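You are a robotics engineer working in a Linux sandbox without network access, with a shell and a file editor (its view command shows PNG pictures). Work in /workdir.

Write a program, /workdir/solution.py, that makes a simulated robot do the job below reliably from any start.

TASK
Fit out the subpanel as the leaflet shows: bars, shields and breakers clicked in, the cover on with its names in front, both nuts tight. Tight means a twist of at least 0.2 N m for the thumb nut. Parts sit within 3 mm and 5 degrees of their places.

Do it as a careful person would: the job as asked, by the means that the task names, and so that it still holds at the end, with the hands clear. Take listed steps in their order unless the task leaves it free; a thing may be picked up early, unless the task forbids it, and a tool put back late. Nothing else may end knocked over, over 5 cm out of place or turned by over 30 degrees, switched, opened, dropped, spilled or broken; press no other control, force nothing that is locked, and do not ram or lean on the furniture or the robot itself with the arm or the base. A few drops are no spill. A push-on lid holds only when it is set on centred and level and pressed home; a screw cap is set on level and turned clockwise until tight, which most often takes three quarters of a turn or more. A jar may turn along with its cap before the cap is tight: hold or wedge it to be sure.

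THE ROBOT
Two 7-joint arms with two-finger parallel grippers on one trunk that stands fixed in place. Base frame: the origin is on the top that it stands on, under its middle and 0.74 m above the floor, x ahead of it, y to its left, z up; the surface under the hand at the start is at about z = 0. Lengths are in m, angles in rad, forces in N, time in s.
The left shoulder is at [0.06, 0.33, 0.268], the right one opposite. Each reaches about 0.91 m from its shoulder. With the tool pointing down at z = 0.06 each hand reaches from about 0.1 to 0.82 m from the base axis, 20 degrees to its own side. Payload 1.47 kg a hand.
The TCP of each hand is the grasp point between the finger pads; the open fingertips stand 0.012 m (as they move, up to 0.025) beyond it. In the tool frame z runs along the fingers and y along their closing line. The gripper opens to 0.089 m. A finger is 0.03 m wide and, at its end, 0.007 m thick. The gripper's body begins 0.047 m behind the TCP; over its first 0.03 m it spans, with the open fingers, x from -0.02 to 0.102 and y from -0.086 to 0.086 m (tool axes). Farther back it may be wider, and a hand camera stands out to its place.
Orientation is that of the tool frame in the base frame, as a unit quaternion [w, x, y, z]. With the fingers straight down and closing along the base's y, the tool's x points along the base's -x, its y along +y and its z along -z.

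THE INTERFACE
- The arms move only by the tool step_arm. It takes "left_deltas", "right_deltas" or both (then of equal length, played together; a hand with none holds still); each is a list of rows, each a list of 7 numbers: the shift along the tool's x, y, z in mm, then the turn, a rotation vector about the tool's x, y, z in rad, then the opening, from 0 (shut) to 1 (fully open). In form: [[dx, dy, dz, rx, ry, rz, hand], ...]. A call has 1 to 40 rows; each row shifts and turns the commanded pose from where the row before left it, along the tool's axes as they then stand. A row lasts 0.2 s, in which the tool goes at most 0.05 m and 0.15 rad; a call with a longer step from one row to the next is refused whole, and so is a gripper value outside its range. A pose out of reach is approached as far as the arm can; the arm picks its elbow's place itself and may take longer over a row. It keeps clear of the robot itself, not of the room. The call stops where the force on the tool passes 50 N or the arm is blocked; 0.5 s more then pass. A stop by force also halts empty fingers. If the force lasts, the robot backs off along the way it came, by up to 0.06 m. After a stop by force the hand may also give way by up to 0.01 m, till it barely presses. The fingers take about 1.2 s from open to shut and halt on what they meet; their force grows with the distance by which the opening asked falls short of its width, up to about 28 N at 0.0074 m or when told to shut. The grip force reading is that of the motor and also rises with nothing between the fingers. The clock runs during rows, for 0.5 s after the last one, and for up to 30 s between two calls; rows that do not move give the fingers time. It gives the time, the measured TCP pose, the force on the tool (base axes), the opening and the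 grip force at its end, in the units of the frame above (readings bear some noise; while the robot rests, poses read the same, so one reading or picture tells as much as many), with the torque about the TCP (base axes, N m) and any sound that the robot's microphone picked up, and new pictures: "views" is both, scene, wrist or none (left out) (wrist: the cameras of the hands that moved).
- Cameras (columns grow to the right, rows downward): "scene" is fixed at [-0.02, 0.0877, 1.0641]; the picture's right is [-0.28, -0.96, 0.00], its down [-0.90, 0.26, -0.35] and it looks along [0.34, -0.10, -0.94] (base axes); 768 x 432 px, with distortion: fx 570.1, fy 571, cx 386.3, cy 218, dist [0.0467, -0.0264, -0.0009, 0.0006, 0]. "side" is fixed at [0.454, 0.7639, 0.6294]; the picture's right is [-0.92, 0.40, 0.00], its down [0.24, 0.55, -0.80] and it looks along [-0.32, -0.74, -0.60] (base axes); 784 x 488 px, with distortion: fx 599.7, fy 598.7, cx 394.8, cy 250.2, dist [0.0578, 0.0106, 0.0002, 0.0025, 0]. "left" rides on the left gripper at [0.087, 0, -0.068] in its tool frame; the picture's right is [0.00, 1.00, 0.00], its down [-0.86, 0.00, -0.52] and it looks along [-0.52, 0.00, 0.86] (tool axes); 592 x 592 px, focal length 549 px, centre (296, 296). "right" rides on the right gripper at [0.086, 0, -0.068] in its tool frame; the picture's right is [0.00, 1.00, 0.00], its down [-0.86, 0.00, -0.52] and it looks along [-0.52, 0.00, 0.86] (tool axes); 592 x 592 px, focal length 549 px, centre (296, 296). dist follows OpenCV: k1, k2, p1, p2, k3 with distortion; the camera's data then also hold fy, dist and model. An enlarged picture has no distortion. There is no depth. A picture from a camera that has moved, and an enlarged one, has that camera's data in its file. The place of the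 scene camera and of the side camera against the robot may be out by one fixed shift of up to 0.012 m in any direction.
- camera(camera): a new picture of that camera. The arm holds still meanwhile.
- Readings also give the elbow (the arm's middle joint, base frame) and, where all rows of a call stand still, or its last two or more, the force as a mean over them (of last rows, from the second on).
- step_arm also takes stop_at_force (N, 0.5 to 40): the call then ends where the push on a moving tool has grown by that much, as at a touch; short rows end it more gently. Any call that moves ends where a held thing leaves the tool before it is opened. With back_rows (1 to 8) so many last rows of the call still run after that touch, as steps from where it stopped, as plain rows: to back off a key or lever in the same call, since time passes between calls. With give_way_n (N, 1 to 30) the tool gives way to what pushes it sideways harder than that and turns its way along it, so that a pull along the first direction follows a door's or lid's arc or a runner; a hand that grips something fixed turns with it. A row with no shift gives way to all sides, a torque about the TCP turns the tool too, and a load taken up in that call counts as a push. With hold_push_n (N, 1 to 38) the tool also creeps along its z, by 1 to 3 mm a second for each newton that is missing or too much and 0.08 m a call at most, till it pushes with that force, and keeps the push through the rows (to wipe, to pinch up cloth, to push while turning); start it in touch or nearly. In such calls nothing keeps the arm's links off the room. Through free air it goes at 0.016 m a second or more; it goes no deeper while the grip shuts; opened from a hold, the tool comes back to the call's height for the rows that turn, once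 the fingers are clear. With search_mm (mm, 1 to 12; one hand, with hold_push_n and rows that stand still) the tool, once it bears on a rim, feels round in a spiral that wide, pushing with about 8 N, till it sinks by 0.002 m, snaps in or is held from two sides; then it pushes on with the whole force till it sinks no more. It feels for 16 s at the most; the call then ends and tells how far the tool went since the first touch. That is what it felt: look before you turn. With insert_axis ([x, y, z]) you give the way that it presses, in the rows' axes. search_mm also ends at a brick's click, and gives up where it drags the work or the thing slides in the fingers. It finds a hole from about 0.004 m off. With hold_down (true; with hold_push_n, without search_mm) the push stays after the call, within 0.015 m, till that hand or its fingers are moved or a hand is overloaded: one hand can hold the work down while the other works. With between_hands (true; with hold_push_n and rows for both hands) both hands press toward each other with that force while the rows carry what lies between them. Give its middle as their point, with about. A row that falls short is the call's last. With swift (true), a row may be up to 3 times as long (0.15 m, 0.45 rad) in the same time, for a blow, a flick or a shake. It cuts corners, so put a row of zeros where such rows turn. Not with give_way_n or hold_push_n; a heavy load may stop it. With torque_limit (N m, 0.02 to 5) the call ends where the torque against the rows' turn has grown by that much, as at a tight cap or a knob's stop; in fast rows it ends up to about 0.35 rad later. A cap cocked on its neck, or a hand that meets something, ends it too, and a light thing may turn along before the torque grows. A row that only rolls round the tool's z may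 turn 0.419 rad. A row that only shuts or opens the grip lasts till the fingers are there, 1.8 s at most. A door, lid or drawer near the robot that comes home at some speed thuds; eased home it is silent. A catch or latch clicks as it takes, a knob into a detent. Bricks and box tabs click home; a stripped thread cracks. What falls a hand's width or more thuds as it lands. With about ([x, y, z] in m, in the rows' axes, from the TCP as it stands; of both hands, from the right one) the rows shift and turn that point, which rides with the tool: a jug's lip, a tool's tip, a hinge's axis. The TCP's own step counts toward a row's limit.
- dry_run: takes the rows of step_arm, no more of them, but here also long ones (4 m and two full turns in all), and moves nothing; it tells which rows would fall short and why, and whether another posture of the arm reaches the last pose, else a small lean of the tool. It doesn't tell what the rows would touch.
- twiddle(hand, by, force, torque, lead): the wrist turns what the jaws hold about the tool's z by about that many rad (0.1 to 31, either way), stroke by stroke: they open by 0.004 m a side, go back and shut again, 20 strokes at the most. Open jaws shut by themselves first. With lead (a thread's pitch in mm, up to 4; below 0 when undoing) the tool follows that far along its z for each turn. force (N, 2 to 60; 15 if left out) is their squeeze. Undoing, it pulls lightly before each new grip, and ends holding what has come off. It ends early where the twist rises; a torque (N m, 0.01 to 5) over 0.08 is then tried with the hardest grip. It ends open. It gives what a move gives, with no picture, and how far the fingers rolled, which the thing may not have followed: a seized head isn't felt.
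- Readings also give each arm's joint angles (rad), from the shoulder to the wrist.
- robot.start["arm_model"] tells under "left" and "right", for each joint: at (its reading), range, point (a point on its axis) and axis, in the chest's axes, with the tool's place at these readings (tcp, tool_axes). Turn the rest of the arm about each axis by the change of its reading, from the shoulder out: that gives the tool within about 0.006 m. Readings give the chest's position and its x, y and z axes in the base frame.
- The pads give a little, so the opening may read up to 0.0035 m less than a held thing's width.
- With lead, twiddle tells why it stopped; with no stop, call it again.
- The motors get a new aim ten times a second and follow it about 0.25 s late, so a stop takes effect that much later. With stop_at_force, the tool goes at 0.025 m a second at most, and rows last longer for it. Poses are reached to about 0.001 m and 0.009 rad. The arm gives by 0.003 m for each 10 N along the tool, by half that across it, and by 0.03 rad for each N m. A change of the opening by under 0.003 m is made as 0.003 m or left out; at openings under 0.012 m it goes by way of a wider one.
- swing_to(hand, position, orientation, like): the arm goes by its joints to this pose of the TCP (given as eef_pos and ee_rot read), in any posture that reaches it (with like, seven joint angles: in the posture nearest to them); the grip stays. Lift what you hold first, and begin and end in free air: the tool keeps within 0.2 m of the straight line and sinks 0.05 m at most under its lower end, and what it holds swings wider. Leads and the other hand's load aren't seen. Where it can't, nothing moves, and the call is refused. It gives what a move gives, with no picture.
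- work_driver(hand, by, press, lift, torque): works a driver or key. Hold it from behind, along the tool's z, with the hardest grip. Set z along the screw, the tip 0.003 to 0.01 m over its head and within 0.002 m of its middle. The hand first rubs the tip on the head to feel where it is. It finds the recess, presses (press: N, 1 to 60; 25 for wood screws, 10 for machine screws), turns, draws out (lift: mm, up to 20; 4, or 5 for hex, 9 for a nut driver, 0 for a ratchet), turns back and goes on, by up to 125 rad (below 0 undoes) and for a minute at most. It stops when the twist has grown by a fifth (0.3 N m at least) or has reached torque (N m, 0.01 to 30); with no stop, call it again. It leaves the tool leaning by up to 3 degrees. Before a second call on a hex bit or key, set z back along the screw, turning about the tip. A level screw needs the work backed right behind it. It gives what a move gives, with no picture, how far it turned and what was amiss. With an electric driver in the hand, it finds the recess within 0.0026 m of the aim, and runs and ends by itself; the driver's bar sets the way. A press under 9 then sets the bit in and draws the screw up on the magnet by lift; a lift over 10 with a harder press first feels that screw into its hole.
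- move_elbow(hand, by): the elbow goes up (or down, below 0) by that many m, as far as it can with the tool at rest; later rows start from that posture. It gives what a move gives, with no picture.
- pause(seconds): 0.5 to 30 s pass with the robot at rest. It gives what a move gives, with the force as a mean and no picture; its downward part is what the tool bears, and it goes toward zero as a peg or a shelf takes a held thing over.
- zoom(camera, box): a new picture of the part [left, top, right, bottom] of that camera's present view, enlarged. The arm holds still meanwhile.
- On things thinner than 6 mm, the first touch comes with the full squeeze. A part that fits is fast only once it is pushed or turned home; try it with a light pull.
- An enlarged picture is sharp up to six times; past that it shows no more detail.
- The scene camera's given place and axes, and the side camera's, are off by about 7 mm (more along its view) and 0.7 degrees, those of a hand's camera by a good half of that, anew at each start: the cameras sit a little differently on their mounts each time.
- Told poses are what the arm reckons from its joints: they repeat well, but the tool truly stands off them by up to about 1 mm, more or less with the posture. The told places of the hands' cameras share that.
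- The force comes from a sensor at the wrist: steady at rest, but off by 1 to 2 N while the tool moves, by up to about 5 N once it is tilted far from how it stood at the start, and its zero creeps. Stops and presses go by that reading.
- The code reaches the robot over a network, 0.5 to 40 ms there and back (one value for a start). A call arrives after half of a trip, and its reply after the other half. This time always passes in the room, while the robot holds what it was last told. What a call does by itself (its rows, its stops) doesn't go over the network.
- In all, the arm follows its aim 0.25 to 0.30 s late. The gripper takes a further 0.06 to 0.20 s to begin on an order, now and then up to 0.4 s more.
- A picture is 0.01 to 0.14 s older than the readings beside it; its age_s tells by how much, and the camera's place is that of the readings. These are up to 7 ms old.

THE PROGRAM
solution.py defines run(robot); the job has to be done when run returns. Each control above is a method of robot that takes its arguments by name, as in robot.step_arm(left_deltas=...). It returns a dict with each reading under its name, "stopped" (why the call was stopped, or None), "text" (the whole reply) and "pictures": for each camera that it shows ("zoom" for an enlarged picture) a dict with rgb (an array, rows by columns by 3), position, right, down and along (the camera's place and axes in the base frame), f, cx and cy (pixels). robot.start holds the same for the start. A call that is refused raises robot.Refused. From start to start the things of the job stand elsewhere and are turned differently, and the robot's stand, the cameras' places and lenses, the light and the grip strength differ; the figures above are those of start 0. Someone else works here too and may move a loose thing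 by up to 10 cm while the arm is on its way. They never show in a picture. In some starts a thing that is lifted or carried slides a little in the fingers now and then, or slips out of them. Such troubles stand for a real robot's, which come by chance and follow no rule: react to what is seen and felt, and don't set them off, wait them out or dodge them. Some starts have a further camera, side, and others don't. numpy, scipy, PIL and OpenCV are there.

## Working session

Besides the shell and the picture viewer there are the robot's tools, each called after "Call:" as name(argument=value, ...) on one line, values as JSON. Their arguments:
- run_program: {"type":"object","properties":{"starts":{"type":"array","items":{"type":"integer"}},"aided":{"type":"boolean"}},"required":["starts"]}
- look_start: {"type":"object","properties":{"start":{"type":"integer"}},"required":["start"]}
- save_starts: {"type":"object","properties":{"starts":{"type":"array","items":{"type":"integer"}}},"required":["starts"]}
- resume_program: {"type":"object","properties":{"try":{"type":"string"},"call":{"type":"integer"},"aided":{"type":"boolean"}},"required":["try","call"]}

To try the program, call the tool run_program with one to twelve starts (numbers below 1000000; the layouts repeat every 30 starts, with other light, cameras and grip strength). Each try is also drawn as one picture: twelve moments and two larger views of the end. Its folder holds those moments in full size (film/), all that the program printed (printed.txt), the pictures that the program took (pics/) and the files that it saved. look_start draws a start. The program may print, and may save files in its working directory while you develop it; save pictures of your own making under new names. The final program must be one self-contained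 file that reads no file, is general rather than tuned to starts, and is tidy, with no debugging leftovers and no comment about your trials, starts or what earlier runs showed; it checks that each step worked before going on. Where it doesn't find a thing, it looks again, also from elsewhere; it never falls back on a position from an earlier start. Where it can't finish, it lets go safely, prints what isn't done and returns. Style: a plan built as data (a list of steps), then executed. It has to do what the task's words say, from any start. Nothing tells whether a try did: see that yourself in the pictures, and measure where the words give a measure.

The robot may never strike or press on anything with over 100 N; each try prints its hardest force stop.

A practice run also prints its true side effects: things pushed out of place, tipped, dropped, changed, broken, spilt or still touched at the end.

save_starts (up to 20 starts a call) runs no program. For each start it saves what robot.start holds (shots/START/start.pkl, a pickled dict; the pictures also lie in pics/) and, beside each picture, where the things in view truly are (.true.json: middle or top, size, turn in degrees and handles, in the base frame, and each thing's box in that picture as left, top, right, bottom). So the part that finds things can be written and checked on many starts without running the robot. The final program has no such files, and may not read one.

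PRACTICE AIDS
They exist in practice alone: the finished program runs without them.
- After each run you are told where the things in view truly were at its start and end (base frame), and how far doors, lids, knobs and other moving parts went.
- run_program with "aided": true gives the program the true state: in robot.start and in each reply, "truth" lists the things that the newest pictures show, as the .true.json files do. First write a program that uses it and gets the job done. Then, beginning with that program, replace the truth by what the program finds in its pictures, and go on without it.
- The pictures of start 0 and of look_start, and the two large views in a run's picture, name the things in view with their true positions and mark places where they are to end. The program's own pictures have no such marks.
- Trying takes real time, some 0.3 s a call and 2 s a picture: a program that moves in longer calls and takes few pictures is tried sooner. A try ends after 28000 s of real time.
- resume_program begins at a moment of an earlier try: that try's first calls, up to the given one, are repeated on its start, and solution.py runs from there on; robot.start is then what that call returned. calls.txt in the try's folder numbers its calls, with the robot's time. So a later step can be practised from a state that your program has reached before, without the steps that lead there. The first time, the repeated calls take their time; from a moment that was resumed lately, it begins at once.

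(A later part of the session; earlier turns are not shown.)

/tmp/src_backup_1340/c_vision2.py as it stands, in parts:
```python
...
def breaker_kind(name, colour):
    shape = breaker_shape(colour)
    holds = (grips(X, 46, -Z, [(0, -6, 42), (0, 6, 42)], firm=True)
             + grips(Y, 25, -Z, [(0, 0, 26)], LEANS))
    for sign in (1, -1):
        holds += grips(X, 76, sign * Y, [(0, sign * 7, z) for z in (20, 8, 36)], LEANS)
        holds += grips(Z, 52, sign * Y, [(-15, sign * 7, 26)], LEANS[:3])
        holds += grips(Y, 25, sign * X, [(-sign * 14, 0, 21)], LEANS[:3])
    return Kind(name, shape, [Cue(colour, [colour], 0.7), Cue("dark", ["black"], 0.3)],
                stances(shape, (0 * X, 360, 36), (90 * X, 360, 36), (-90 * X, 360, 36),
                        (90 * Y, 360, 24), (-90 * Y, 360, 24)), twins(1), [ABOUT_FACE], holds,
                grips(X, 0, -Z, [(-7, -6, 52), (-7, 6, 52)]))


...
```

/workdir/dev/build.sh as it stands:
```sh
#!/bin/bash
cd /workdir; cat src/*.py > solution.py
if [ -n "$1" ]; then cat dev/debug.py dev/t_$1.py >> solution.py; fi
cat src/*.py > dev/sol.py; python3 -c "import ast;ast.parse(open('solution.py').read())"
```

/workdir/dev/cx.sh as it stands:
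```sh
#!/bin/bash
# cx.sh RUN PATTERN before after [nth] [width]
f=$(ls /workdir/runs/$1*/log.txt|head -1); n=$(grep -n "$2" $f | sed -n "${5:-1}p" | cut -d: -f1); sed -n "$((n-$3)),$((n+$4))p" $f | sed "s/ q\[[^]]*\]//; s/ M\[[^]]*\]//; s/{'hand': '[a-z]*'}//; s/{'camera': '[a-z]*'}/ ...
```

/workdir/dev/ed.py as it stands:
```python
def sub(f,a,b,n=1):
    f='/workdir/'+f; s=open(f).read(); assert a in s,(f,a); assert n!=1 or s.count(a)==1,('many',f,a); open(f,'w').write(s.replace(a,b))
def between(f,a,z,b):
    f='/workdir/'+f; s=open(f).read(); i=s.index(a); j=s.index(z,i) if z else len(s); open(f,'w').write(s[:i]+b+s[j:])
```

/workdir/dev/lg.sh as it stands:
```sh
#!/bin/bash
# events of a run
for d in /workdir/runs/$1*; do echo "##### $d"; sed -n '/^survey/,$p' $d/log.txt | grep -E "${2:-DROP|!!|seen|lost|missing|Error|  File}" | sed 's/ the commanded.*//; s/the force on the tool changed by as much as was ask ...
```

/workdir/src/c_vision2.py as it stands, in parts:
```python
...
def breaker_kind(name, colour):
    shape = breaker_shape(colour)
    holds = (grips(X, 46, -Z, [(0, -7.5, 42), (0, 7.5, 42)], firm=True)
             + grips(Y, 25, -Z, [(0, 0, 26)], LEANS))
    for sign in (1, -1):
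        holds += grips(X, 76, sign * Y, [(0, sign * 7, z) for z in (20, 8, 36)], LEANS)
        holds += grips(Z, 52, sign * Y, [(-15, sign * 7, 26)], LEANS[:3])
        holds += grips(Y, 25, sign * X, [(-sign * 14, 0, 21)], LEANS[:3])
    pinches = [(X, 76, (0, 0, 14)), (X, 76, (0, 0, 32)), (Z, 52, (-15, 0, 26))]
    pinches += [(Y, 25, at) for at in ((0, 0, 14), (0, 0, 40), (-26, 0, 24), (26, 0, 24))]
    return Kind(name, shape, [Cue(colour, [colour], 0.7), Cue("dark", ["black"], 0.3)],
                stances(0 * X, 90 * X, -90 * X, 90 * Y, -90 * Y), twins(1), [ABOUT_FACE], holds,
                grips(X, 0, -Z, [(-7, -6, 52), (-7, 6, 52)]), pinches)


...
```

```bash
cd /workdir/dev; python3 - <<'E'
from ed import *
sub('src/c_vision2.py','[(0, -6, 42), (0, 6, 42)], firm=True)','[(0, -7.5, 42), (0, 7.5, 42)], firm=True)')
E
./build.sh; grep -n "7.5, 42" ../solution.py; tail -5 ../solution.py; ls ../runs | tail -5
```

```text
635:    holds = (grips(X, 46, -Z, [(0, -7.5, 42), (0, 7.5, 42)], firm=True)
    except Trouble as trouble:
        print(f"Stopping: {trouble}.")
        print("Not done:", "; ".join(step.title for step in plan) if plan else "the whole job")
    finally:
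        fitter.clear_hands()
020_start9
021_start15
021_start22
021_start28
021_start9
```

Call:
run_program(starts=[31,39,45])

```text
start 31: the program ran to its end; ended at 991 s after 414 calls; force stops 0; side effects: none; picture: runs/022_start31/film.png
truly, at the start (base frame, m): subpanel box middle [0.299, 0.015, 0.036], turned -95.0 degrees; panel cover middle [0.34, 0.315, 0.037], turned -85.0 degrees; neutral bar middle [0.184, 0.225, 0.015], turned -174.0 degrees; ground bar middle [0.19, 0.356, 0.02], turned -85.0 degrees; lug shield middle [0.189, -0.22, 0.019], turned -88.0 degrees; lug shield middle [0.191, -0.28, 0.019], turned -88.0 degrees; thirty amp breaker middle [0.386, -0.273, 0.039], turned -88.0 degrees; twenty amp breaker middle [0.274, -0.338, 0.039], turned -88.0 degrees; fifteen amp breaker middle [0.389, -0.397, 0.039], turned -88.0 degrees; fifteen amp breaker middle [0.271, -0.215, 0.039], turned -88.0 degrees; twenty amp breaker middle [0.384, -0.211, 0.039], turned -88.0 degrees; thirty amp breaker middle [0.273, -0.276, 0.039], turned -88.0 degrees; twenty amp breaker middle [0.387, -0.335, 0.039], turned -88.0 degrees; fifteen amp breaker middle [0.277, -0.415, 0.021], turned 66.0 degrees; thumb nut middle [0.2, -0.333, 0.017], turned -122.0 degrees; thumb nut middle [0.194, -0.4, 0.017], turned -88.0 degrees
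truly, at the end (base frame, m): subpanel box middle [0.299, 0.015, 0.036], turned -95.0 degrees; panel cover middle [0.299, 0.014, 0.068], turned -95.0 degrees; lug shield middle [0.362, 0.045, 0.032], turned -80.0 degrees; lug shield middle [0.355, -0.025, 0.032], turned 6.0 degrees; thirty amp breaker middle [0.295, -0.022, 0.044], turned -95.0 degrees; twenty amp breaker middle [0.293, -0.048, 0.044], turned -95.0 degrees; fifteen amp breaker middle [0.3, 0.028, 0.044], turned -95.0 degrees; fifteen amp breaker middle [0.302, 0.053, 0.044], turned -95.0 degrees; twenty amp breaker middle [0.305, 0.079, 0.044], turned -95.0 degrees; thirty amp breaker middle [0.307, 0.104, 0.044], turned -96.0 degrees; twenty amp breaker middle [0.298, 0.003, 0.044], turned -95.0 degrees; fifteen amp breaker middle [0.291, -0.073, 0.044], turned -95.0 degrees; thumb nut middle [0.226, -0.081, 0.067], turned -46.0 degrees; thumb nut middle [0.372, 0.112, 0.067], turned 51.0 degrees
The subpanel is fitted out.

start 39: the program ran to its end; ended at 887 s after 381 calls; force stops 1, the hardest at 70 N; side effects: none; picture: runs/022_start39/film.png
truly, at the start (base frame, m): subpanel box middle [0.287, -0.09, 0.036], turned -15.0 degrees; panel cover middle [0.352, 0.189, 0.037], turned -95.0 degrees; neutral bar middle [0.202, 0.147, 0.02], turned -95.0 degrees; ground bar middle [0.212, 0.256, 0.02], turned -95.0 degrees; lug shield middle [0.195, -0.293, 0.019], turned -84.0 degrees; lug shield middle [0.201, -0.353, 0.019], turned -84.0 degrees; thirty amp breaker middle [0.394, -0.332, 0.039], turned -84.0 degrees; twenty amp breaker middle [0.288, -0.405, 0.039], turned -84.0 degrees; fifteen amp breaker middle [0.407, -0.456, 0.039], turned -84.0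 degrees; fifteen amp breaker middle [0.276, -0.282, 0.039], turned -84.0 degrees; twenty amp breaker middle [0.388, -0.271, 0.039], turned -84.0 degrees; thirty amp breaker middle [0.282, -0.344, 0.039], turned -84.0 degrees; twenty amp breaker middle [0.401, -0.394, 0.039], turned -84.0 degrees; fifteen amp breaker middle [0.294, -0.467, 0.039], turned -84.0 degrees; thumb nut middle [0.207, -0.413, 0.017], turned -84.0 degrees; thumb nut middle [0.212, -0.472, 0.017], turned -84.0 degrees
truly, at the end (base frame, m): subpanel box middle [0.287, -0.091, 0.036], turned -15.0 degrees; panel cover middle [0.287, -0.092, 0.068], turned -15.0 degrees; neutral bar middle [0.207, -0.133, 0.033], turned 166.0 degrees; ground bar middle [0.306, -0.159, 0.033], turned 165.0 degrees; lug shield middle [0.268, -0.024, 0.032], turned 144.0 degrees; lug shield middle [0.336, -0.042, 0.032], turned 143.0 degrees; thirty amp breaker middle [0.201, -0.069, 0.044], turned -15.0 degrees; twenty amp breaker middle [0.225, -0.075, 0.044], turned -15.0 degrees; fifteen amp breaker middle [0.373, -0.114, 0.044], turned -15.0 degrees; fifteen amp breaker middle [0.25, -0.082, 0.044], turned -15.0 degrees; twenty amp breaker middle [0.348, -0.107, 0.044], turned -15.0 degrees; thirty amp breaker middle [0.324, -0.101, 0.044], turned -15.0 degrees; twenty amp breaker middle [0.299, -0.094, 0.044], turned -15.0 degrees; fifteen amp breaker middle [0.274, -0.088, 0.044], turned -15.0 degrees; thumb nut middle [0.37, -0.179, 0.067], turned -92.0 degrees; thumb nut middle [0.203, -0.003, 0.067], turned 15.0 degrees
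neutral bar in the white socket: the neutral bar does not go into its seat
The subpanel is fitted out.

start 45: the program ran to its end; ended at 1152 s after 493 calls; force stops 0; side effects: none; picture: runs/022_start45/film.png
truly, at the start (base frame, m): subpanel box middle [0.305, 0.134, 0.036], turned -1.0 degrees; panel cover middle [0.348, 0.424, 0.037], turned -86.0 degrees; neutral bar middle [0.207, 0.359, 0.02], turned -86.0 degrees; ground bar middle [0.2, 0.469, 0.02], turned -86.0 degrees; lug shield middle [0.231, -0.114, 0.019], turned -95.0 degrees; lug shield middle [0.226, -0.174, 0.019], turned -95.0 degrees; thirty amp breaker middle [0.421, -0.188, 0.039], turned -95.0 degrees; twenty amp breaker middle [0.303, -0.241, 0.039], turned -95.0 degrees; fifteen amp breaker middle [0.411, -0.312, 0.039], turned -95.0 degrees; fifteen amp breaker middle [0.304, -0.093, 0.021], turned -16.0 degrees; twenty amp breaker middle [0.434, -0.111, 0.021], turned -30.0 degrees; thirty amp breaker middle [0.308, -0.179, 0.039], turned -95.0 degrees; twenty amp breaker middle [0.416, -0.25, 0.039], turned -95.0 degrees; fifteen amp breaker middle [0.298, -0.303, 0.039], turned -95.0 degrees; thumb nut middle [0.222, -0.234, 0.017], turned -95.0 degrees; thumb nut middle [0.21, -0.301, 0.017], turned 41.0 degrees
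truly, at the end (base frame, m): subpanel box middle [0.304, 0.132, 0.036], turned 0.0 degrees; panel cover middle [0.305, 0.133, 0.068], turned 0.0 degrees; neutral bar middle [0.238, 0.072, 0.033], turned 179.0 degrees; ground bar middle [0.34, 0.071, 0.033], turned 180.0 degrees; lug shield middle [0.27, 0.193, 0.032], turned -61.0 degrees; lug shield middle [0.34, 0.192, 0.032], turned -108.0 degrees; thirty amp breaker middle [0.342, 0.132, 0.044], turned -1.0 degrees; twenty amp breaker middle [0.241, 0.133, 0.044], turned -1.0 degrees; fifteen amp breaker middle [0.266, 0.133, 0.044], turned -1.0 degrees; fifteen amp breaker middle [0.393, 0.132, 0.044], turned 0.0 degrees; twenty amp breaker middle [0.368, 0.132, 0.044], turned 0.0 degrees; thirty amp breaker middle [0.215, 0.133, 0.044], turned -1.0 degrees; twenty amp breaker middle [0.317, 0.132, 0.044], turned 0.0 degrees; fifteen amp breaker middle [0.291, 0.133, 0.044], turned 0.0 degrees; thumb nut middle [0.202, 0.197, 0.067], turned -70.0 degrees; thumb nut middle [0.407, 0.068, 0.067], turned -35.0 degrees
15 A breaker in slot 4: the 15 A breaker is not in the fingers
15 A breaker in slot 8: the 15 A breaker is not in the fingers
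nut 1 tight: the thumb nut is not in the fingers
The subpanel is fitted out.
```

View /workdir/runs/022_start39/film.png

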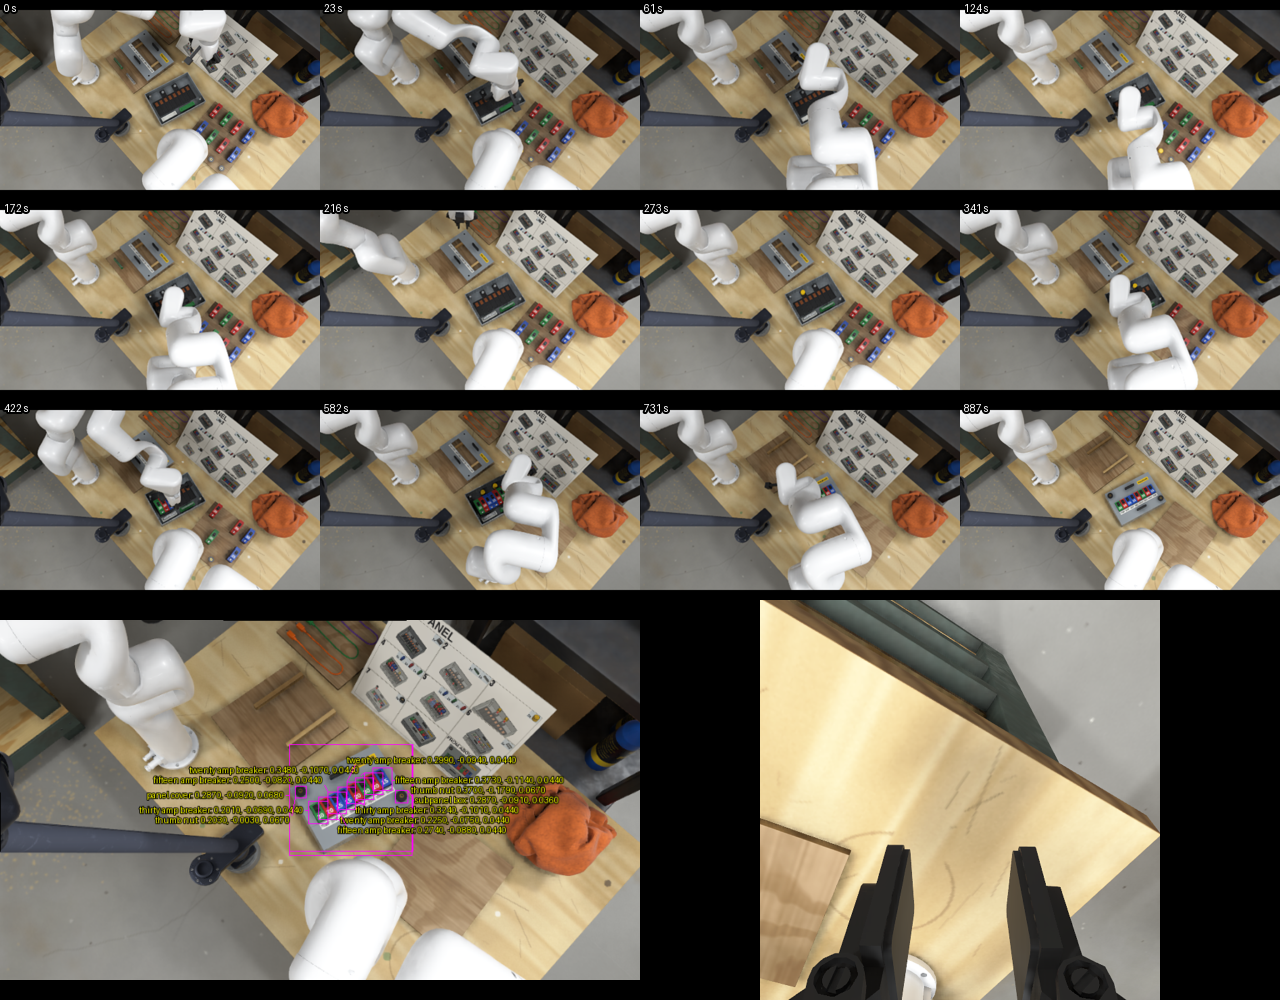

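```bash
cd /workdir/runs/022_start39; ls; ls pics | head -60 | tr '\n' ' '; sed -n 36,75p calls.txt | cut -c1-260
```

```text
calls.txt
film
film.png
pics
printed.txt
solution.py
000_left.json 000_left.png 000_right.json 000_right.png 000_scene.json 000_scene.png 000_side.json 000_side.png 007_left.json 007_left.png 010_left.json 010_left.png 013_left.json 013_left.png 015_left.json 015_left.png 018_left.json 018_left.png 020_left.json 020_left.png 023_left.json 023_left.png 026_left.json 026_left.png 028_left.json 028_left.png 033_right.json 033_right.png 036_right.json 036_right.png 038_right.json 038_right.png 041_right.json 041_right.png 044_right.json 044_right.png 046_right.json 046_right.png 049_right.json 049_right.png 054_right.json 054_right.png 062_right.json 062_right.png 074_left.json 074_left.png 076_left.json 076_left.png 081_right.json 081_right.png 090_right.json 090_right.png 093_right.json 093_right.png 101_right.json 101_right.png 109_right.json 109_right.png 116_left.json 116_left.png 36 83.2 s camera
37 104.3 s swing_to
38 104.3 s camera
39 108.0 s step_arm
40 110.2 s swing_to
41 111.9 s swing_to
42 112.0 s camera
43 112.9 s step_arm
44 115.9 s step_arm
45 117.2 s step_arm
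46 119.0 s step_arm
47 120.4 s step_arm
48 123.2 s swing_to
49 123.3 s camera
50 124.3 s step_arm
51 127.9 s step_arm
52 129.8 s step_arm
53 141.3 s step_arm
54 143.1 s step_arm
55 146.7 s swing_to
56 148.5 s step_arm
57 151.9 s swing_to
58 151.9 s camera
59 155.8 s swing_to
60 155.8 s camera
61 158.8 s swing_to
62 161.3 s swing_to
63 163.7 s swing_to
64 163.7 s camera
65 164.8 s step_arm
66 168.3 s step_arm
67 172.2 s step_arm
68 174.8 s step_arm
69 176.6 s step_arm
70 177.8 s step_arm
71 179.2 s step_arm
72 179.2 s camera
73 182.8 s swing_to
74 182.8 s camera
75 183.7 s step_arm
```

```bash
cd /workdir; dev/build.sh full; cat runs/022_start39/printed.txt
```

```text
neutral bar in the white socket: the neutral bar does not go into its seat
The subpanel is fitted out.
```

Call:
run_program(starts=[39,4,6,7], aided=true)

```text
start 39: the program ran to its end; ended at 850 s after 366 calls; force stops 0; side effects: none; picture: runs/023_start39/film.png
truly, at the start (base frame, m): subpanel box middle [0.287, -0.09, 0.036], turned -15.0 degrees; panel cover middle [0.352, 0.189, 0.037], turned -95.0 degrees; neutral bar middle [0.202, 0.147, 0.02], turned -95.0 degrees; ground bar middle [0.212, 0.256, 0.02], turned -95.0 degrees; lug shield middle [0.195, -0.293, 0.019], turned -84.0 degrees; lug shield middle [0.201, -0.353, 0.019], turned -84.0 degrees; thirty amp breaker middle [0.394, -0.332, 0.039], turned -84.0 degrees; twenty amp breaker middle [0.288, -0.405, 0.039], turned -84.0 degrees; fifteen amp breaker middle [0.407, -0.456, 0.039], turned -84.0 degrees; fifteen amp breaker middle [0.276, -0.282, 0.039], turned -84.0 degrees; twenty amp breaker middle [0.388, -0.271, 0.039], turned -84.0 degrees; thirty amp breaker middle [0.282, -0.344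, 0.039], turned -84.0 degrees; twenty amp breaker middle [0.401, -0.394, 0.039], turned -84.0 degrees; fifteen amp breaker middle [0.294, -0.467, 0.039], turned -84.0 degrees; thumb nut middle [0.207, -0.413, 0.017], turned -84.0 degrees; thumb nut middle [0.212, -0.472, 0.017], turned -84.0 degrees
truly, at the end (base frame, m): subpanel box middle [0.286, -0.091, 0.036], turned -15.0 degrees; panel cover middle [0.287, -0.092, 0.068], turned -15.0 degrees; neutral bar middle [0.207, -0.133, 0.033], turned 166.0 degrees; ground bar middle [0.305, -0.159, 0.033], turned -15.0 degrees; lug shield middle [0.267, -0.024, 0.032], turned 132.0 degrees; lug shield middle [0.335, -0.042, 0.032], turned 138.0 degrees; thirty amp breaker middle [0.2, -0.069, 0.044], turned -15.0 degrees; twenty amp breaker middle [0.225, -0.075, 0.044], turned -15.0 degrees; fifteen amp breaker middle [0.372, -0.114, 0.044], turned -15.0 degrees; fifteen amp breaker middle [0.249, -0.082, 0.044], turned -15.0 degrees; twenty amp breaker middle [0.347, -0.107, 0.044], turned -15.0 degrees; thirty amp breaker middle [0.323, -0.101, 0.044], turned -15.0 degrees; twenty amp breaker middle [0.298, -0.094, 0.044], turned -15.0 degrees; fifteen amp breaker middle [0.274, -0.088, 0.044], turned -15.0 degrees; thumb nut middle [0.369, -0.179, 0.067], turned -23.0 degrees; thumb nut middle [0.203, -0.003, 0.067], turned -30.0 degrees
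The subpanel is fitted out.

start 4: the program ran to its end; ended at 1131 s after 490 calls; force stops 0; side effects: none; picture: runs/023_start4/film.png
truly, at the start (base frame, m): subpanel box middle [0.302, 0.013, 0.036], turned -165.0 degrees; panel cover middle [0.357, 0.296, 0.037], turned -93.0 degrees; neutral bar middle [0.209, 0.248, 0.02], turned -93.0 degrees; ground bar middle [0.197, 0.364, 0.015], turned -25.0 degrees; lug shield middle [0.23, -0.188, 0.019], turned 151.0 degrees; lug shield middle [0.236, -0.264, 0.019], turned -91.0 degrees; thirty amp breaker middle [0.431, -0.267, 0.039], turned -91.0 degrees; twenty amp breaker middle [0.316, -0.327, 0.039], turned -91.0 degrees; fifteen amp breaker middle [0.428, -0.391, 0.039], turned -91.0 degrees; fifteen amp breaker middle [0.319, -0.203, 0.039], turned -91.0 degrees; twenty amp breaker middle [0.413, -0.191, 0.021], turned 28.0 degrees; thirty amp breaker middle [0.318, -0.265, 0.039], turned -91.0 degrees; twenty amp breaker middle [0.429, -0.329, 0.039], turned -91.0 degrees; fifteen amp breaker middle [0.315, -0.389, 0.039], turned -91.0 degrees; thumb nut middle [0.234, -0.324, 0.017], turned -91.0 degrees; thumb nut middle [0.233, -0.384, 0.017], turned -91.0 degrees
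truly, at the end (base frame, m): subpanel box middle [0.301, 0.013, 0.036], turned -165.0 degrees; panel cover middle [0.303, 0.013, 0.068], turned -165.0 degrees; neutral bar middle [0.35, 0.089, 0.033], turned 15.0 degrees; ground bar middle [0.251, 0.063, 0.033], turned 14.0 degrees; lug shield middle [0.35, -0.036, 0.032], turned -44.0 degrees; lug shield middle [0.283, -0.054, 0.032], turned -86.0 degrees; thirty amp breaker middle [0.265, 0.004, 0.044], turned -165.0 degrees; twenty amp breaker middle [0.289, 0.01, 0.044], turned -166.0 degrees; fifteen amp breaker middle [0.215, -0.009, 0.044], turned -165.0 degrees; fifteen amp breaker middle [0.338, 0.023, 0.044], turned -165.0 degrees; twenty amp breaker middle [0.24, -0.003, 0.044], turned -166.0 degrees; thirty amp breaker middle [0.388, 0.035, 0.044], turned -166.0 degrees; twenty amp breaker middle [0.363, 0.029, 0.044], turned -166.0 degrees; fifteen amp breaker middle [0.314, 0.016, 0.044], turned -165.0 degrees; thumb nut middle [0.417, -0.023, 0.067], turned -77.0 degrees; thumb nut middle [0.186, 0.049, 0.067], turned -60.0 degrees
neutral bar in the white socket: the neutral bar is not where it was
ground bar in the green socket: the ground bar is not where it was
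shield on lug 1: the left hand fell short
shield on lug 1: the lug shield does not go into its seat
20 A breaker in slot 2: the 20 A breaker is not in the fingers
The subpanel is fitted out.

start 6: the program ran to its end; ended at 1000 s after 427 calls; force stops 0; side effects: none; picture: runs/023_start6/film.png
truly, at the start (base frame, m): subpanel box middle [0.281, 0.047, 0.036], turned -90.0 degrees; panel cover middle [0.335, 0.328, 0.037], turned -89.0 degrees; neutral bar middle [0.19, 0.271, 0.02], turned -89.0 degrees; ground bar middle [0.203, 0.374, 0.015], turned -117.0 degrees; lug shield middle [0.231, -0.135, 0.019], turned -96.0 degrees; lug shield middle [0.225, -0.212, 0.019], turned -50.0 degrees; thirty amp breaker middle [0.419, -0.213, 0.039], turned -96.0 degrees; twenty amp breaker middle [0.301, -0.264, 0.039], turned -96.0 degrees; fifteen amp breaker middle [0.407, -0.336, 0.039], turned -96.0 degrees; fifteen amp breaker middle [0.313, -0.14, 0.039], turned -96.0 degrees; twenty amp breaker middle [0.425, -0.151, 0.039], turned -96.0 degrees; thirty amp breaker middle [0.307, -0.202, 0.039], turned -96.0 degrees; twenty amp breaker middle [0.413, -0.275, 0.039], turned -96.0 degrees; fifteen amp breaker middle [0.295, -0.325, 0.039], turned -96.0 degrees; thumb nut middle [0.219, -0.255, 0.017], turned -96.0 degrees; thumb nut middle [0.214, -0.314, 0.017], turned -96.0 degrees
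truly, at the end (base frame, m): subpanel box middle [0.28, 0.047, 0.036], turned -90.0 degrees; panel cover middle [0.281, 0.047, 0.068], turned -90.0 degrees; neutral bar middle [0.22, 0.113, 0.033], turned -90.0 degrees; ground bar middle [0.219, 0.011, 0.033], turned 90.0 degrees; lug shield middle [0.341, 0.082, 0.032], turned -25.0 degrees; lug shield middle [0.34, 0.012, 0.032], turned 20.0 degrees; thirty amp breaker middle [0.28, 0.009, 0.044], turned -91.0 degrees; twenty amp breaker middle [0.281, 0.111, 0.044], turned -90.0 degrees; fifteen amp breaker middle [0.28, 0.06, 0.044], turned -90.0 degrees; fifteen amp breaker middle [0.281, 0.085, 0.044], turned -90.0 degrees; twenty amp breaker middle [0.28, 0.034, 0.044], turned -91.0 degrees; thirty amp breaker middle [0.281, 0.136, 0.044], turned -90.0 degrees; twenty amp breaker middle [0.28, -0.016, 0.044], turned -90.0 degrees; fifteen amp breaker middle [0.28, -0.042, 0.044], turned -90.0 degrees; thumb nut middle [0.345, 0.15, 0.067], turned -43.0 degrees; thumb nut middle [0.216, -0.056, 0.067], turned -112.0 degrees
neutral bar in the white socket: the neutral bar is not where it was
nut 2 tight: the thumb nut is not in the fingers
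The subpanel is fitted out.

start 7: the program ran to its end; ended at 1145 s after 478 calls; force stops 0; side effects: none; picture: runs/023_start7/film.png
truly, at the start (base frame, m): subpanel box middle [0.331, 0.106, 0.036], turned -176.0 degrees; panel cover middle [0.352, 0.343, 0.037], turned -91.0 degrees; neutral bar middle [0.191, 0.292, 0.015], turned 6.0 degrees; ground bar middle [0.208, 0.401, 0.02], turned -91.0 degrees; lug shield middle [0.227, -0.137, 0.019], turned -91.0 degrees; lug shield middle [0.226, -0.197, 0.019], turned -91.0 degrees; thirty amp breaker middle [0.421, -0.2, 0.039], turned -91.0 degrees; twenty amp breaker middle [0.307, -0.26, 0.039], turned -91.0 degrees; fifteen amp breaker middle [0.418, -0.324, 0.039], turned -91.0 degrees; fifteen amp breaker middle [0.309, -0.136, 0.039], turned -91.0 degrees; twenty amp breaker middle [0.422, -0.138, 0.039], turned -91.0 degrees; thirty amp breaker middle [0.294, -0.215, 0.021], turned 82.0 degrees; twenty amp breaker middle [0.42, -0.262, 0.039], turned -91.0 degrees; fifteen amp breaker middle [0.305, -0.321, 0.039], turned -91.0 degrees; thumb nut middle [0.225, -0.257, 0.017], turned -91.0 degrees; thumb nut middle [0.212, -0.323, 0.017], turned -37.0 degrees
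truly, at the end (base frame, m): subpanel box middle [0.331, 0.106, 0.036], turned -176.0 degrees; panel cover middle [0.329, 0.106, 0.068], turned -177.0 degrees; neutral bar middle [0.393, 0.171, 0.033], turned 4.0 degrees; ground bar middle [0.291, 0.165, 0.033], turned 4.0 degrees; lug shield middle [0.299, 0.044, 0.032], turned -53.0 degrees; lug shield middle [0.369, 0.048, 0.032], turned -153.0 degrees; thirty amp breaker middle [0.419, 0.112, 0.044], turned -176.0 degrees; twenty amp breaker middle [0.318, 0.105, 0.044], turned -176.0 degrees; fifteen amp breaker middle [0.343, 0.107, 0.044], turned -177.0 degrees; fifteen amp breaker middle [0.369, 0.108, 0.044], turned -176.0 degrees; twenty amp breaker middle [0.394, 0.11, 0.044], turned -176.0 degrees; thirty amp breaker middle [0.293, 0.104, 0.044], turned -176.0 degrees; twenty amp breaker middle [0.267, 0.102, 0.044], turned -176.0 degrees; fifteen amp breaker middle [0.242, 0.1, 0.044], turned -176.0 degrees; thumb nut middle [0.437, 0.049, 0.067], turned -125.0 degrees; thumb nut middle [0.224, 0.163, 0.067], turned -135.0 degrees
neutral bar in the white socket: the neutral bar is not where it was
ground bar in the green socket: the ground bar is not in the fingers
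15 A breaker in slot 3: the 15 A breaker is not in the fingers
The subpanel is fitted out.
```

```bash
cd /workdir/dev; ./lg.sh 023; ./cx.sh 023_start4 'fell short' 12 3; ./cx.sh 023_start4 'does not go' 14 3
```

```text
##### /workdir/runs/023_start39
!! The subpanel is fitted out.
##### /workdir/runs/023_start4
 seen neutral bar [45] 0.74 0.76/0.53 [208 247 20] ERR [-0.5 -0.5 0.5] tilt 0/0
!! neutral bar in the white socket: the neutral bar is not where it was
 seen neutral bar [65, 67] 0.31 0.29/0.32 [237 -55 22] ERR [-113.9 -143. -11.5] tilt 0/90
 seen neutral bar [65, 67] 0.15 0.48/0.17 [325 -23 3] ERR [ -25.7 -110.7 -30.2] tilt 0/90
 seen neutral bar [65, 67] 0.00 0.44/0.00 [379 -22 1] ERR [ 28.1 -110.2 -32.3] tilt 0/90
 seen neutral bar [65, 67] 0.51 0.76/0.33 [429 229 22] ERR [ 78.3 141.4 -11. ] tilt 0/104
 seen neutral bar [69, 71, 73] 0.00 0.56/0.22 [432 212 25] ERR [ 81.3 123.9 -7.6] tilt 0/90
 seen ground bar [122] 0.32 0.58/0.83 [245 60 23] ERR [ -6.7 -2.5 -10.2] tilt 0/8
!! ground bar in the green socket: the ground bar is not where it was
 seen ground bar [128, 130] 0.00 0.00/0.00 [ 168 -181 37] ERR [ -84.2 -244.3 3.9] tilt 0/0
 seen ground bar [128, 130] 0.00 0.00/0.42 [ 193 -134 100] ERR [ -58.9 -197.2 66.8] tilt 0/85
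 seen ground bar [128, 130] 0.00 0.00/0.81 [489 122 46] ERR [237. 59.2 12.8] tilt 0/114
 seen ground bar [128, 130] 0.00 0.00/0.79 [ 245 -128 105] ERR [ -7.5 -190.7 72.1] tilt 0/67
!! shield on lug 1: the left hand fell short
!! shield on lug 1: the lug shield does not go into its seat
 seen 20 A br [242] 0.80 0.76/0.64 [ 317 -328 38] ERR [ 0.6 -0.6 -0.5] tilt 0/0
!! 20 A br in slot 2: the 20 A br is not in the fingers
 seen 20 A br [252, 254] 0.78 0.69/0.68 [ 318 -329 36] ERR [-0.3 -1. -3.4] tilt 0/0
 seen 15 A br [293] 0.78 0.84/0.57 [ 315 -390 38] ERR [-0.1 -1.4 -0.6] tilt 0/0
 seen 20 A br [348] 0.82 0.86/0.65 [ 413 -191 21] ERR [-0.1 0.3 0.3] tilt 90/90
 seen box [387] 0.72 0.63/0.64 [302 14 38] ERR [0.1 0.6 2. ] tilt 0/0
 seen thumb nut [419] 0.82 0.87/0.63 [ 234 -324 21] ERR [0.5 0.1 4.3] tilt 0/0
 seen thumb nut [452] 0.79 0.80/0.64 [418 -23 70] ERR [0.7 0.2 3.2] tilt 0/0
!! The subpanel is fitted out.
##### /workdir/runs/023_start6
 seen neutral bar [42] 0.71 0.56/0.63 [190 270 20] ERR [-0.4 -0.7 0.1] tilt 0/3
 seen neutral bar [54] 0.75 0.60/0.74 [ 325 -442 11] ERR [-2.5 1. 0.3] tilt 0/0
!! neutral bar in the white socket: the neutral bar is not where it was
 seen neutral bar [58, 60] 0.05 0.03/0.01 [ 455 -581 38] ERR [ 128.5 -138.2 27. ] tilt 0/90
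 seen neutral bar [58, 60] 0.08 0.05/0.01 [ 432 -599 45] ERR [ 104.5 -155.5 34.1] tilt 0/90
 seen neutral bar [58, 60] 0.31 0.18/0.26 [ 199 -547 1] ERR [-128.3 -104. -9.9] tilt 0/90
 seen neutral bar [58, 60] 0.30 0.17/0.25 [ 225 -547 1] ERR [-101.7 -104.2 -9.8] tilt 0/90
 still lost neutral bar [ 320. -441. 10.1] ERR [-7. 2. -0.9] tilt 0/0
 seen neutral bar [62, 64] 0.23 0.06/0.22 [ 492 -574 5] ERR [ 164.9 -131.4 -6.4] tilt 0/90
 seen neutral bar [62, 64] 0.23 0.06/0.21 [ 188 -572 26] ERR [-139.4 -129.2 15.3] tilt 0/90
 seen neutral bar [62, 64] 0.19 0.04/0.15 [ 291 -579 4] ERR [ -35.9 -135.7 -6.6] tilt 0/90
 seen neutral bar [62, 64] 0.20 0.05/0.21 [ 158 -566 42] ERR [-168.6 -122.7 30.8] tilt 0/90
 still lost neutral bar [ 320. -441. 10.1] ERR [-7. 2. -0.9] tilt 0/0
 seen neutral bar [66, 69] 0.24 0.06/0.22 [ 286 -568 3] ERR [ -41.4 -124.6 -8.1] tilt 0/90
 seen neutral bar [66, 69] 0.24 0.06/0.20 [ 309 -570 24] ERR [ -17.6 -127.4 12.8] tilt 0/90
 seen neutral bar [66, 69] 0.22 0.06/0.21 [ 623 -564 8] ERR [ 296.5 -121.3 -2.7] tilt 0/90
 seen neutral bar [66, 69] 0.18 0.03/0.18 [ 422 -574 3] ERR [ 94.7 -131.3 -7.8] tilt 0/90
 still lost neutral bar [ 320. -441. 10.1] ERR [-7. 2. -0.9] tilt 0/0
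 seen neutral bar [71, 73] 0.81 0.65/0.83 [ 324 -444 10] ERR [-2.7 -0.9 -1.2] tilt 0/0
!! nut 2 tight: the thumb nut is not in the fingers
 seen thumb nut [382, 384] 0.69 0.40/0.81 [ 277 -327 15] ERR [-2. 0. -1.6] tilt 0/0
 seen thumb nut [382, 384] 0.48 0.33/0.86 [ 459 -316 79] ERR [179.9 11. 62.1] tilt 0/114
 seen thumb nut [382, 384] 0.46 0.32/0.96 [ 482 -307 31] ERR [203. 20.2 14.5] tilt 0/115
 seen thumb nut [382, 384] 0.48 0.31/0.50 [ 278 -329 34] ERR [-1.4 -1.5 16.8] tilt 0/180
 seen thumb nut [386, 388, 390] 0.83 0.77/0.73 [ 277 -326 17] ERR [-1.8 0.7 0.1] tilt 0/0
!! The subpanel is fitted out.
##### /workdir/runs/023_start7
 seen neutral bar [45] 0.80 0.62/0.82 [192 292 14] ERR [ 0.7 0. -1.1] tilt 90/99
!! neutral bar in the white socket: the neutral bar is not where it was
 seen neutral bar [49, 51] 0.87 0.88/0.75 [191 292 14] ERR [ 0.5 0.1 -1.1] tilt 90/90
 seen neutral bar [71] 0.83 0.68/0.81 [179 -58 4] ERR [-1.3 0.9 -2.5] tilt 90/119
 seen neutral bar [85] 0.67 0.73/0.52 [ 292 -196 160] ERR [ 11.7 -5.1 -19.6] tilt 29/0
!! ground bar in the green socket: the ground bar is not in the fingers
 seen ground bar [112, 114] 0.70 0.49/0.71 [229 312 19] ERR [-0.4 1. -0.6] tilt 0/0
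 seen ground bar [112, 114] 0.00 0.00/0.00 [289 654 40] ERR [ 60.2 342.6 20.3] tilt 0/90
 seen ground bar [112, 114] 0.00 0.00/0.00 [283 618 99] ERR [ 54. 307.1 79. ] tilt 0/90
 seen ground bar [112, 114] 0.00 0.00/0.00 [245 696 28] ERR [ 16. 385.5 7.8] tilt 0/0
 seen ground bar [117, 120, 123] 0.81 0.67/0.77 [229 312 20] ERR [0.1 0.8 0.5] tilt 0/0
 seen ground bar [137] 0.80 0.84/0.61 [221 561 11] ERR [-0. -0.5 0.2] tilt 0/0
!! 15 A br in slot 3: the 15 A br is not in the fingers
 seen 15 A br [267, 269] 0.67 0.66/0.72 [370 108 46] ERR [ 0.7 -0.2 1.1] tilt 0/0
 seen 15 A br [267, 269] 0.46 0.38/0.58 [370 108 47] ERR [ 0.8 -0.1 1.6] tilt 0/0
 seen 15 A br [267, 269] 0.11 0.24/0.39 [365 109 28] ERR [ -3.7 1.2 -17.4] tilt 0/90
 seen 15 A br [267, 269] 0.00 0.32/0.37 [393 133 29] ERR [ 23.9 24.6 -16.3] tilt 0/0
 seen 15 A br [271, 273, 275] 0.67 0.64/0.79 [369 108 46] ERR [ 0.4 -0.1 0.6] tilt 0/0
 seen thumb nut [442] 0.83 0.82/0.70 [439 46 71] ERR [ 0.9 -2.5 4. ] tilt 0/0
 seen thumb nut [476] 0.84 0.87/0.69 [223 161 72] ERR [-1. -2.3 4.7] tilt 0/0
!! The subpanel is fitted out.
 #145 step_ l p[249.7 62.9 59.3] F[-0.1, 0.2, 0.0] o8.0/28.2 {'stop_at_force': 3.5} {'stopped': 'stopped in row 11 (left hand): touch'}
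 #146 step_ l p[249.7 63. 59.3] F[0.0, 0.1, -0.2] o15.2/0.1 
 #147 step_ l p[248. 65.5 128.9] F[0.2, 0.0, 0.1] o15.2/0.0 
== shield on lug 1 cpu 86
 take left lug shield [ 236. -265. 19.] w 22.599999999992406 dir [ 0. 0. -1.] cpu 89
 #148 step_ l p[248. 65.4 129.3] F[0.1, 0.1, 0.0] o30.0/0.1 
 #149 swing l p[ 278.4 -175. 128.1] F[0.1, 0.1, -0.1] o30.0/0.0 
 #150 step_ l p[ 238.2 -259.9 109.9] F[0.0, 0.2, -0.1] o30.0/0.0 {'left hand out of reach, approached as far as the arm can': 'row 3 (row 3: the arm would meet the other arm; short by 0.006 m and 0.0 
 #151 camera 
 fit lug shield [-0.98 2.69 -0.87] [-0.37 0.25 -0.01] 0.98/0.83 ERR [-1.2 1.6 -1.2] tilt 0/0
 fit lug shield [-0.84 2.64 -2.58] [-0.25 0.23 -0.04] 0.97/0.71 ERR [-1.1 1.5 -0.9] tilt 0/180
 #152 step_ l p[ 237. -260.4 102.6] F[0.0, 0.1, -0.3] o30.0/0.0 {'left hand out of reach, approached as far as the arm can': 'row 1 (row 1: the arm would meet the other arm; short by 0.019 m and 0.0 r
!! shield on lug 1: the left hand fell short
 #153 step_ l p[ 237.1 -260.1 102.2] F[-0.1, 0.1, -0.3] o30.0/0.0 {'left hand out of reach, approached as far as the arm can': 'row 1 (row 1: the arm would meet the other arm; short by 0.017 m and 0.0
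 #154 swing l p[369.9 220.2 259.7] F[0.1, 0.0, 0.1] o30.0/0.0 
 #155 swing l p[169.6 700.2 230.2] F[0.2, 0.1, 0.1] o30.0/0.1 
...
 #167 step_ l p[ 230.6 -185.8 37.8] F[0.1, 0.0, 0.0] o22.0/27.8 
 #168 step_ l p[ 230.6 -186.1 47.8] F[0.1, 0.0, -0.4] o22.0/28.0 {'stop_at_force': 9} 
 #169 step_ l p[ 231. -186.3 107.9] F[0.4, -0.1, 0.0] o22.0/27.7 
 #170 swing l p[351.8 -37.2 120.4] F[0.3, 0.0, -0.2] o22.0/28.3 
 #171 camera 
 fit lug shield [1.01 0.75 0.46] [-0.82 0. 0.01] 0.90/0.87 ERR [ 0.6 2.8 -0.8] tilt 0/1
 fit lug shield [1.01 0.72 0.49] [-0.82 0.01 0.03] 0.90/0.87 ERR [ 0.6 2.7 -0.8] tilt 0/1
 fit lug shield [ 1.17 0.4 -0.8 ] [-0.42 -0.3 0. ] 0.90/0.67 ERR [ 0.8 2.2 -0.1] tilt 0/180
 fit lug shield [ 1.13 0.5 -0.92] [-0.46 -0.3 0. ] 0.91/0.67 ERR [ 0.8 2.3 -0.2] tilt 0/179
 fit box [-0.68 0.84 0.83] [-0.45 0.2 -0.25] 0.84/0.70 ERR [0.1 0.5 0.9] tilt 0/1
 #172 step_ l p[350.4 -36.6 116.4] F[0.4, 0.1, -0.3] o22.0/27.8 
 #173 step_ l p[350.4 -36.1 68.2] F[0.3, -0.2, 0.1] o22.0/28.3 {'stop_at_force': 8} 
 #174 step_ l p[350.7 -37.5 64.4] F[0.2, 0.1, 0.5] o22.0/28.2 {'stop_at_force': 5} {'stopped': 'stopped in row 10 (left hand): touch'}
 #175 step_ l p[350.7 -35.5 54.8] F[1.0, -0.6, 0.6] o22.0/27.8 {'hold_push_n': 10, 'search_mm': 4} {'stopped': 'stopped in row 10 (left hand): it sank and bears again, or is held from two sides', 'the
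!! shield on lug 1: the lug shield does not go into its seat
 #176 step_ l p[351. -35.6 170.2] F[0.1, -0.2, -0.4] o22.0/28.0 
 #177 swing l p[329.6 469.9 200.1] F[0.3, -0.2, -0.2] o22.0/27.9 
 #178 swing r p[330.8 -15.4 328.1] F[0.8, 0.1, 0.8] o88.8/0.1 
...
```

```bash
cd /workdir/dev; cat t_probe.py | head -20; cat ob.py; ls ../runs/022_start39/film
```

```text
def dry(arm,poses):
    r=arm.robot._r.dry_run(**{arm.side+'_deltas':arm.rows([arm.pose]+poses)})
    return r['text']
def go(arm,T):
    (q,),(s,)=arm.chain.solve([T]); r=arm.swing_to(T,q); return r
def run(robot):
    robot=Spy(robot); w=Worker(robot); L,R=w.arms
    for arm in w.arms:
        p = arm.pose; p[0, 3] = min(p[0, 3], 380); p[2, 3] = max(p[2, 3], 300); arm.move(p)
    w.park(R); w.park(L)
    for h in (-135,-90,-45,0,45,90,135):
        T=shift(300,-300,130)@turn(Z*(180-75+h)*DEG)@DOWN
        if go(L,T): continue
        for o in (88,25):
            L.open_to(o)
            log('FAR',h,o,dry(L,[shift(-10*i,0,-90)@T for i in range(20)])[:330].replace('\n',' '))
    w.park(L)
    for lean in (15,30,45):
      for h in (-135,-90,0,90):
        T=shift(300,-330,150)@turn(Y*lean*DEG)@turn(Z*(180+h)*DEG)@DOWN
from vt import *
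import re
KINDS={k.name:k for k in (LEAFLET,BOX,COVER,SHIELD,NUT,NEUTRAL_BAR,GROUND_BAR,*BREAKERS.values())}
def files(run):
    d=glob.glob(f'/workdir/runs/{run}*')[0]
    calls=[int(m) for m in re.findall(r'#(\d+) (?:camera|zoom)',open(d+'/log.txt').read())]
    return d,dict(zip(calls,[f for f in sorted(glob.glob(d+'/pics/*.png'),key=lambda f:int(f.split('/')[-1].split('_')[0])) if '/000_' not in f]))
def load(run,calls=None):
    d,F=files(run); out={}
    for o in pickle.load(open(d+'/obs.pkl','rb')):
        if (calls and o['call'] not in calls) or o['call'] not in F: continue
        op,p=o['hand'][o['side']=='right']
        v=View(geo.pic(F[o['call']]),o['mount'],[(hand_shape(round(op)),p)]); v.call=o['call']; v.o=o; v.tool=p
        v.things=[]
        for n,pose,lost in o['things']:
            t=Thing(KINDS[n],pose); t.lost=lost; v.things.append(t)
        for n,seat in o['done']: v.things[0].attach(Thing(KINDS[n],seat),seat)
        out[v.call]=v
    return out
def show(run,calls,out='/tmp/m.png',cols=3,size=None):
    d,F=files(run); ims=[cv2.imread(F[c]) for c in calls]
    if size: ims=[cv2.resize(i,(size,size),interpolation=cv2.INTER_AREA) for i in ims]
    for im,c in zip(ims,calls): cv2.putText(im,str(c),(5,20),0,0.7,(0,0,255),2)
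    while len(ims)%cols: ims.append(0*ims[0])
    cv2.imwrite(out,np.vstack([np.hstack(ims[i:i+cols]) for i in range(0,len(ims),cols)]))
if __name__=='__main__':
    c=[int(a) for a in sys.argv[2:]]; show(sys.argv[1],c,cols=min(3,len(c)))
00_0s.png
01_23s.png
02_61s.png
03_124s.png
04_172s.png
05_216s.png
06_273s.png
07_341s.png
08_422s.png
09_582s.png
10_731s.png
11_887s.png
```

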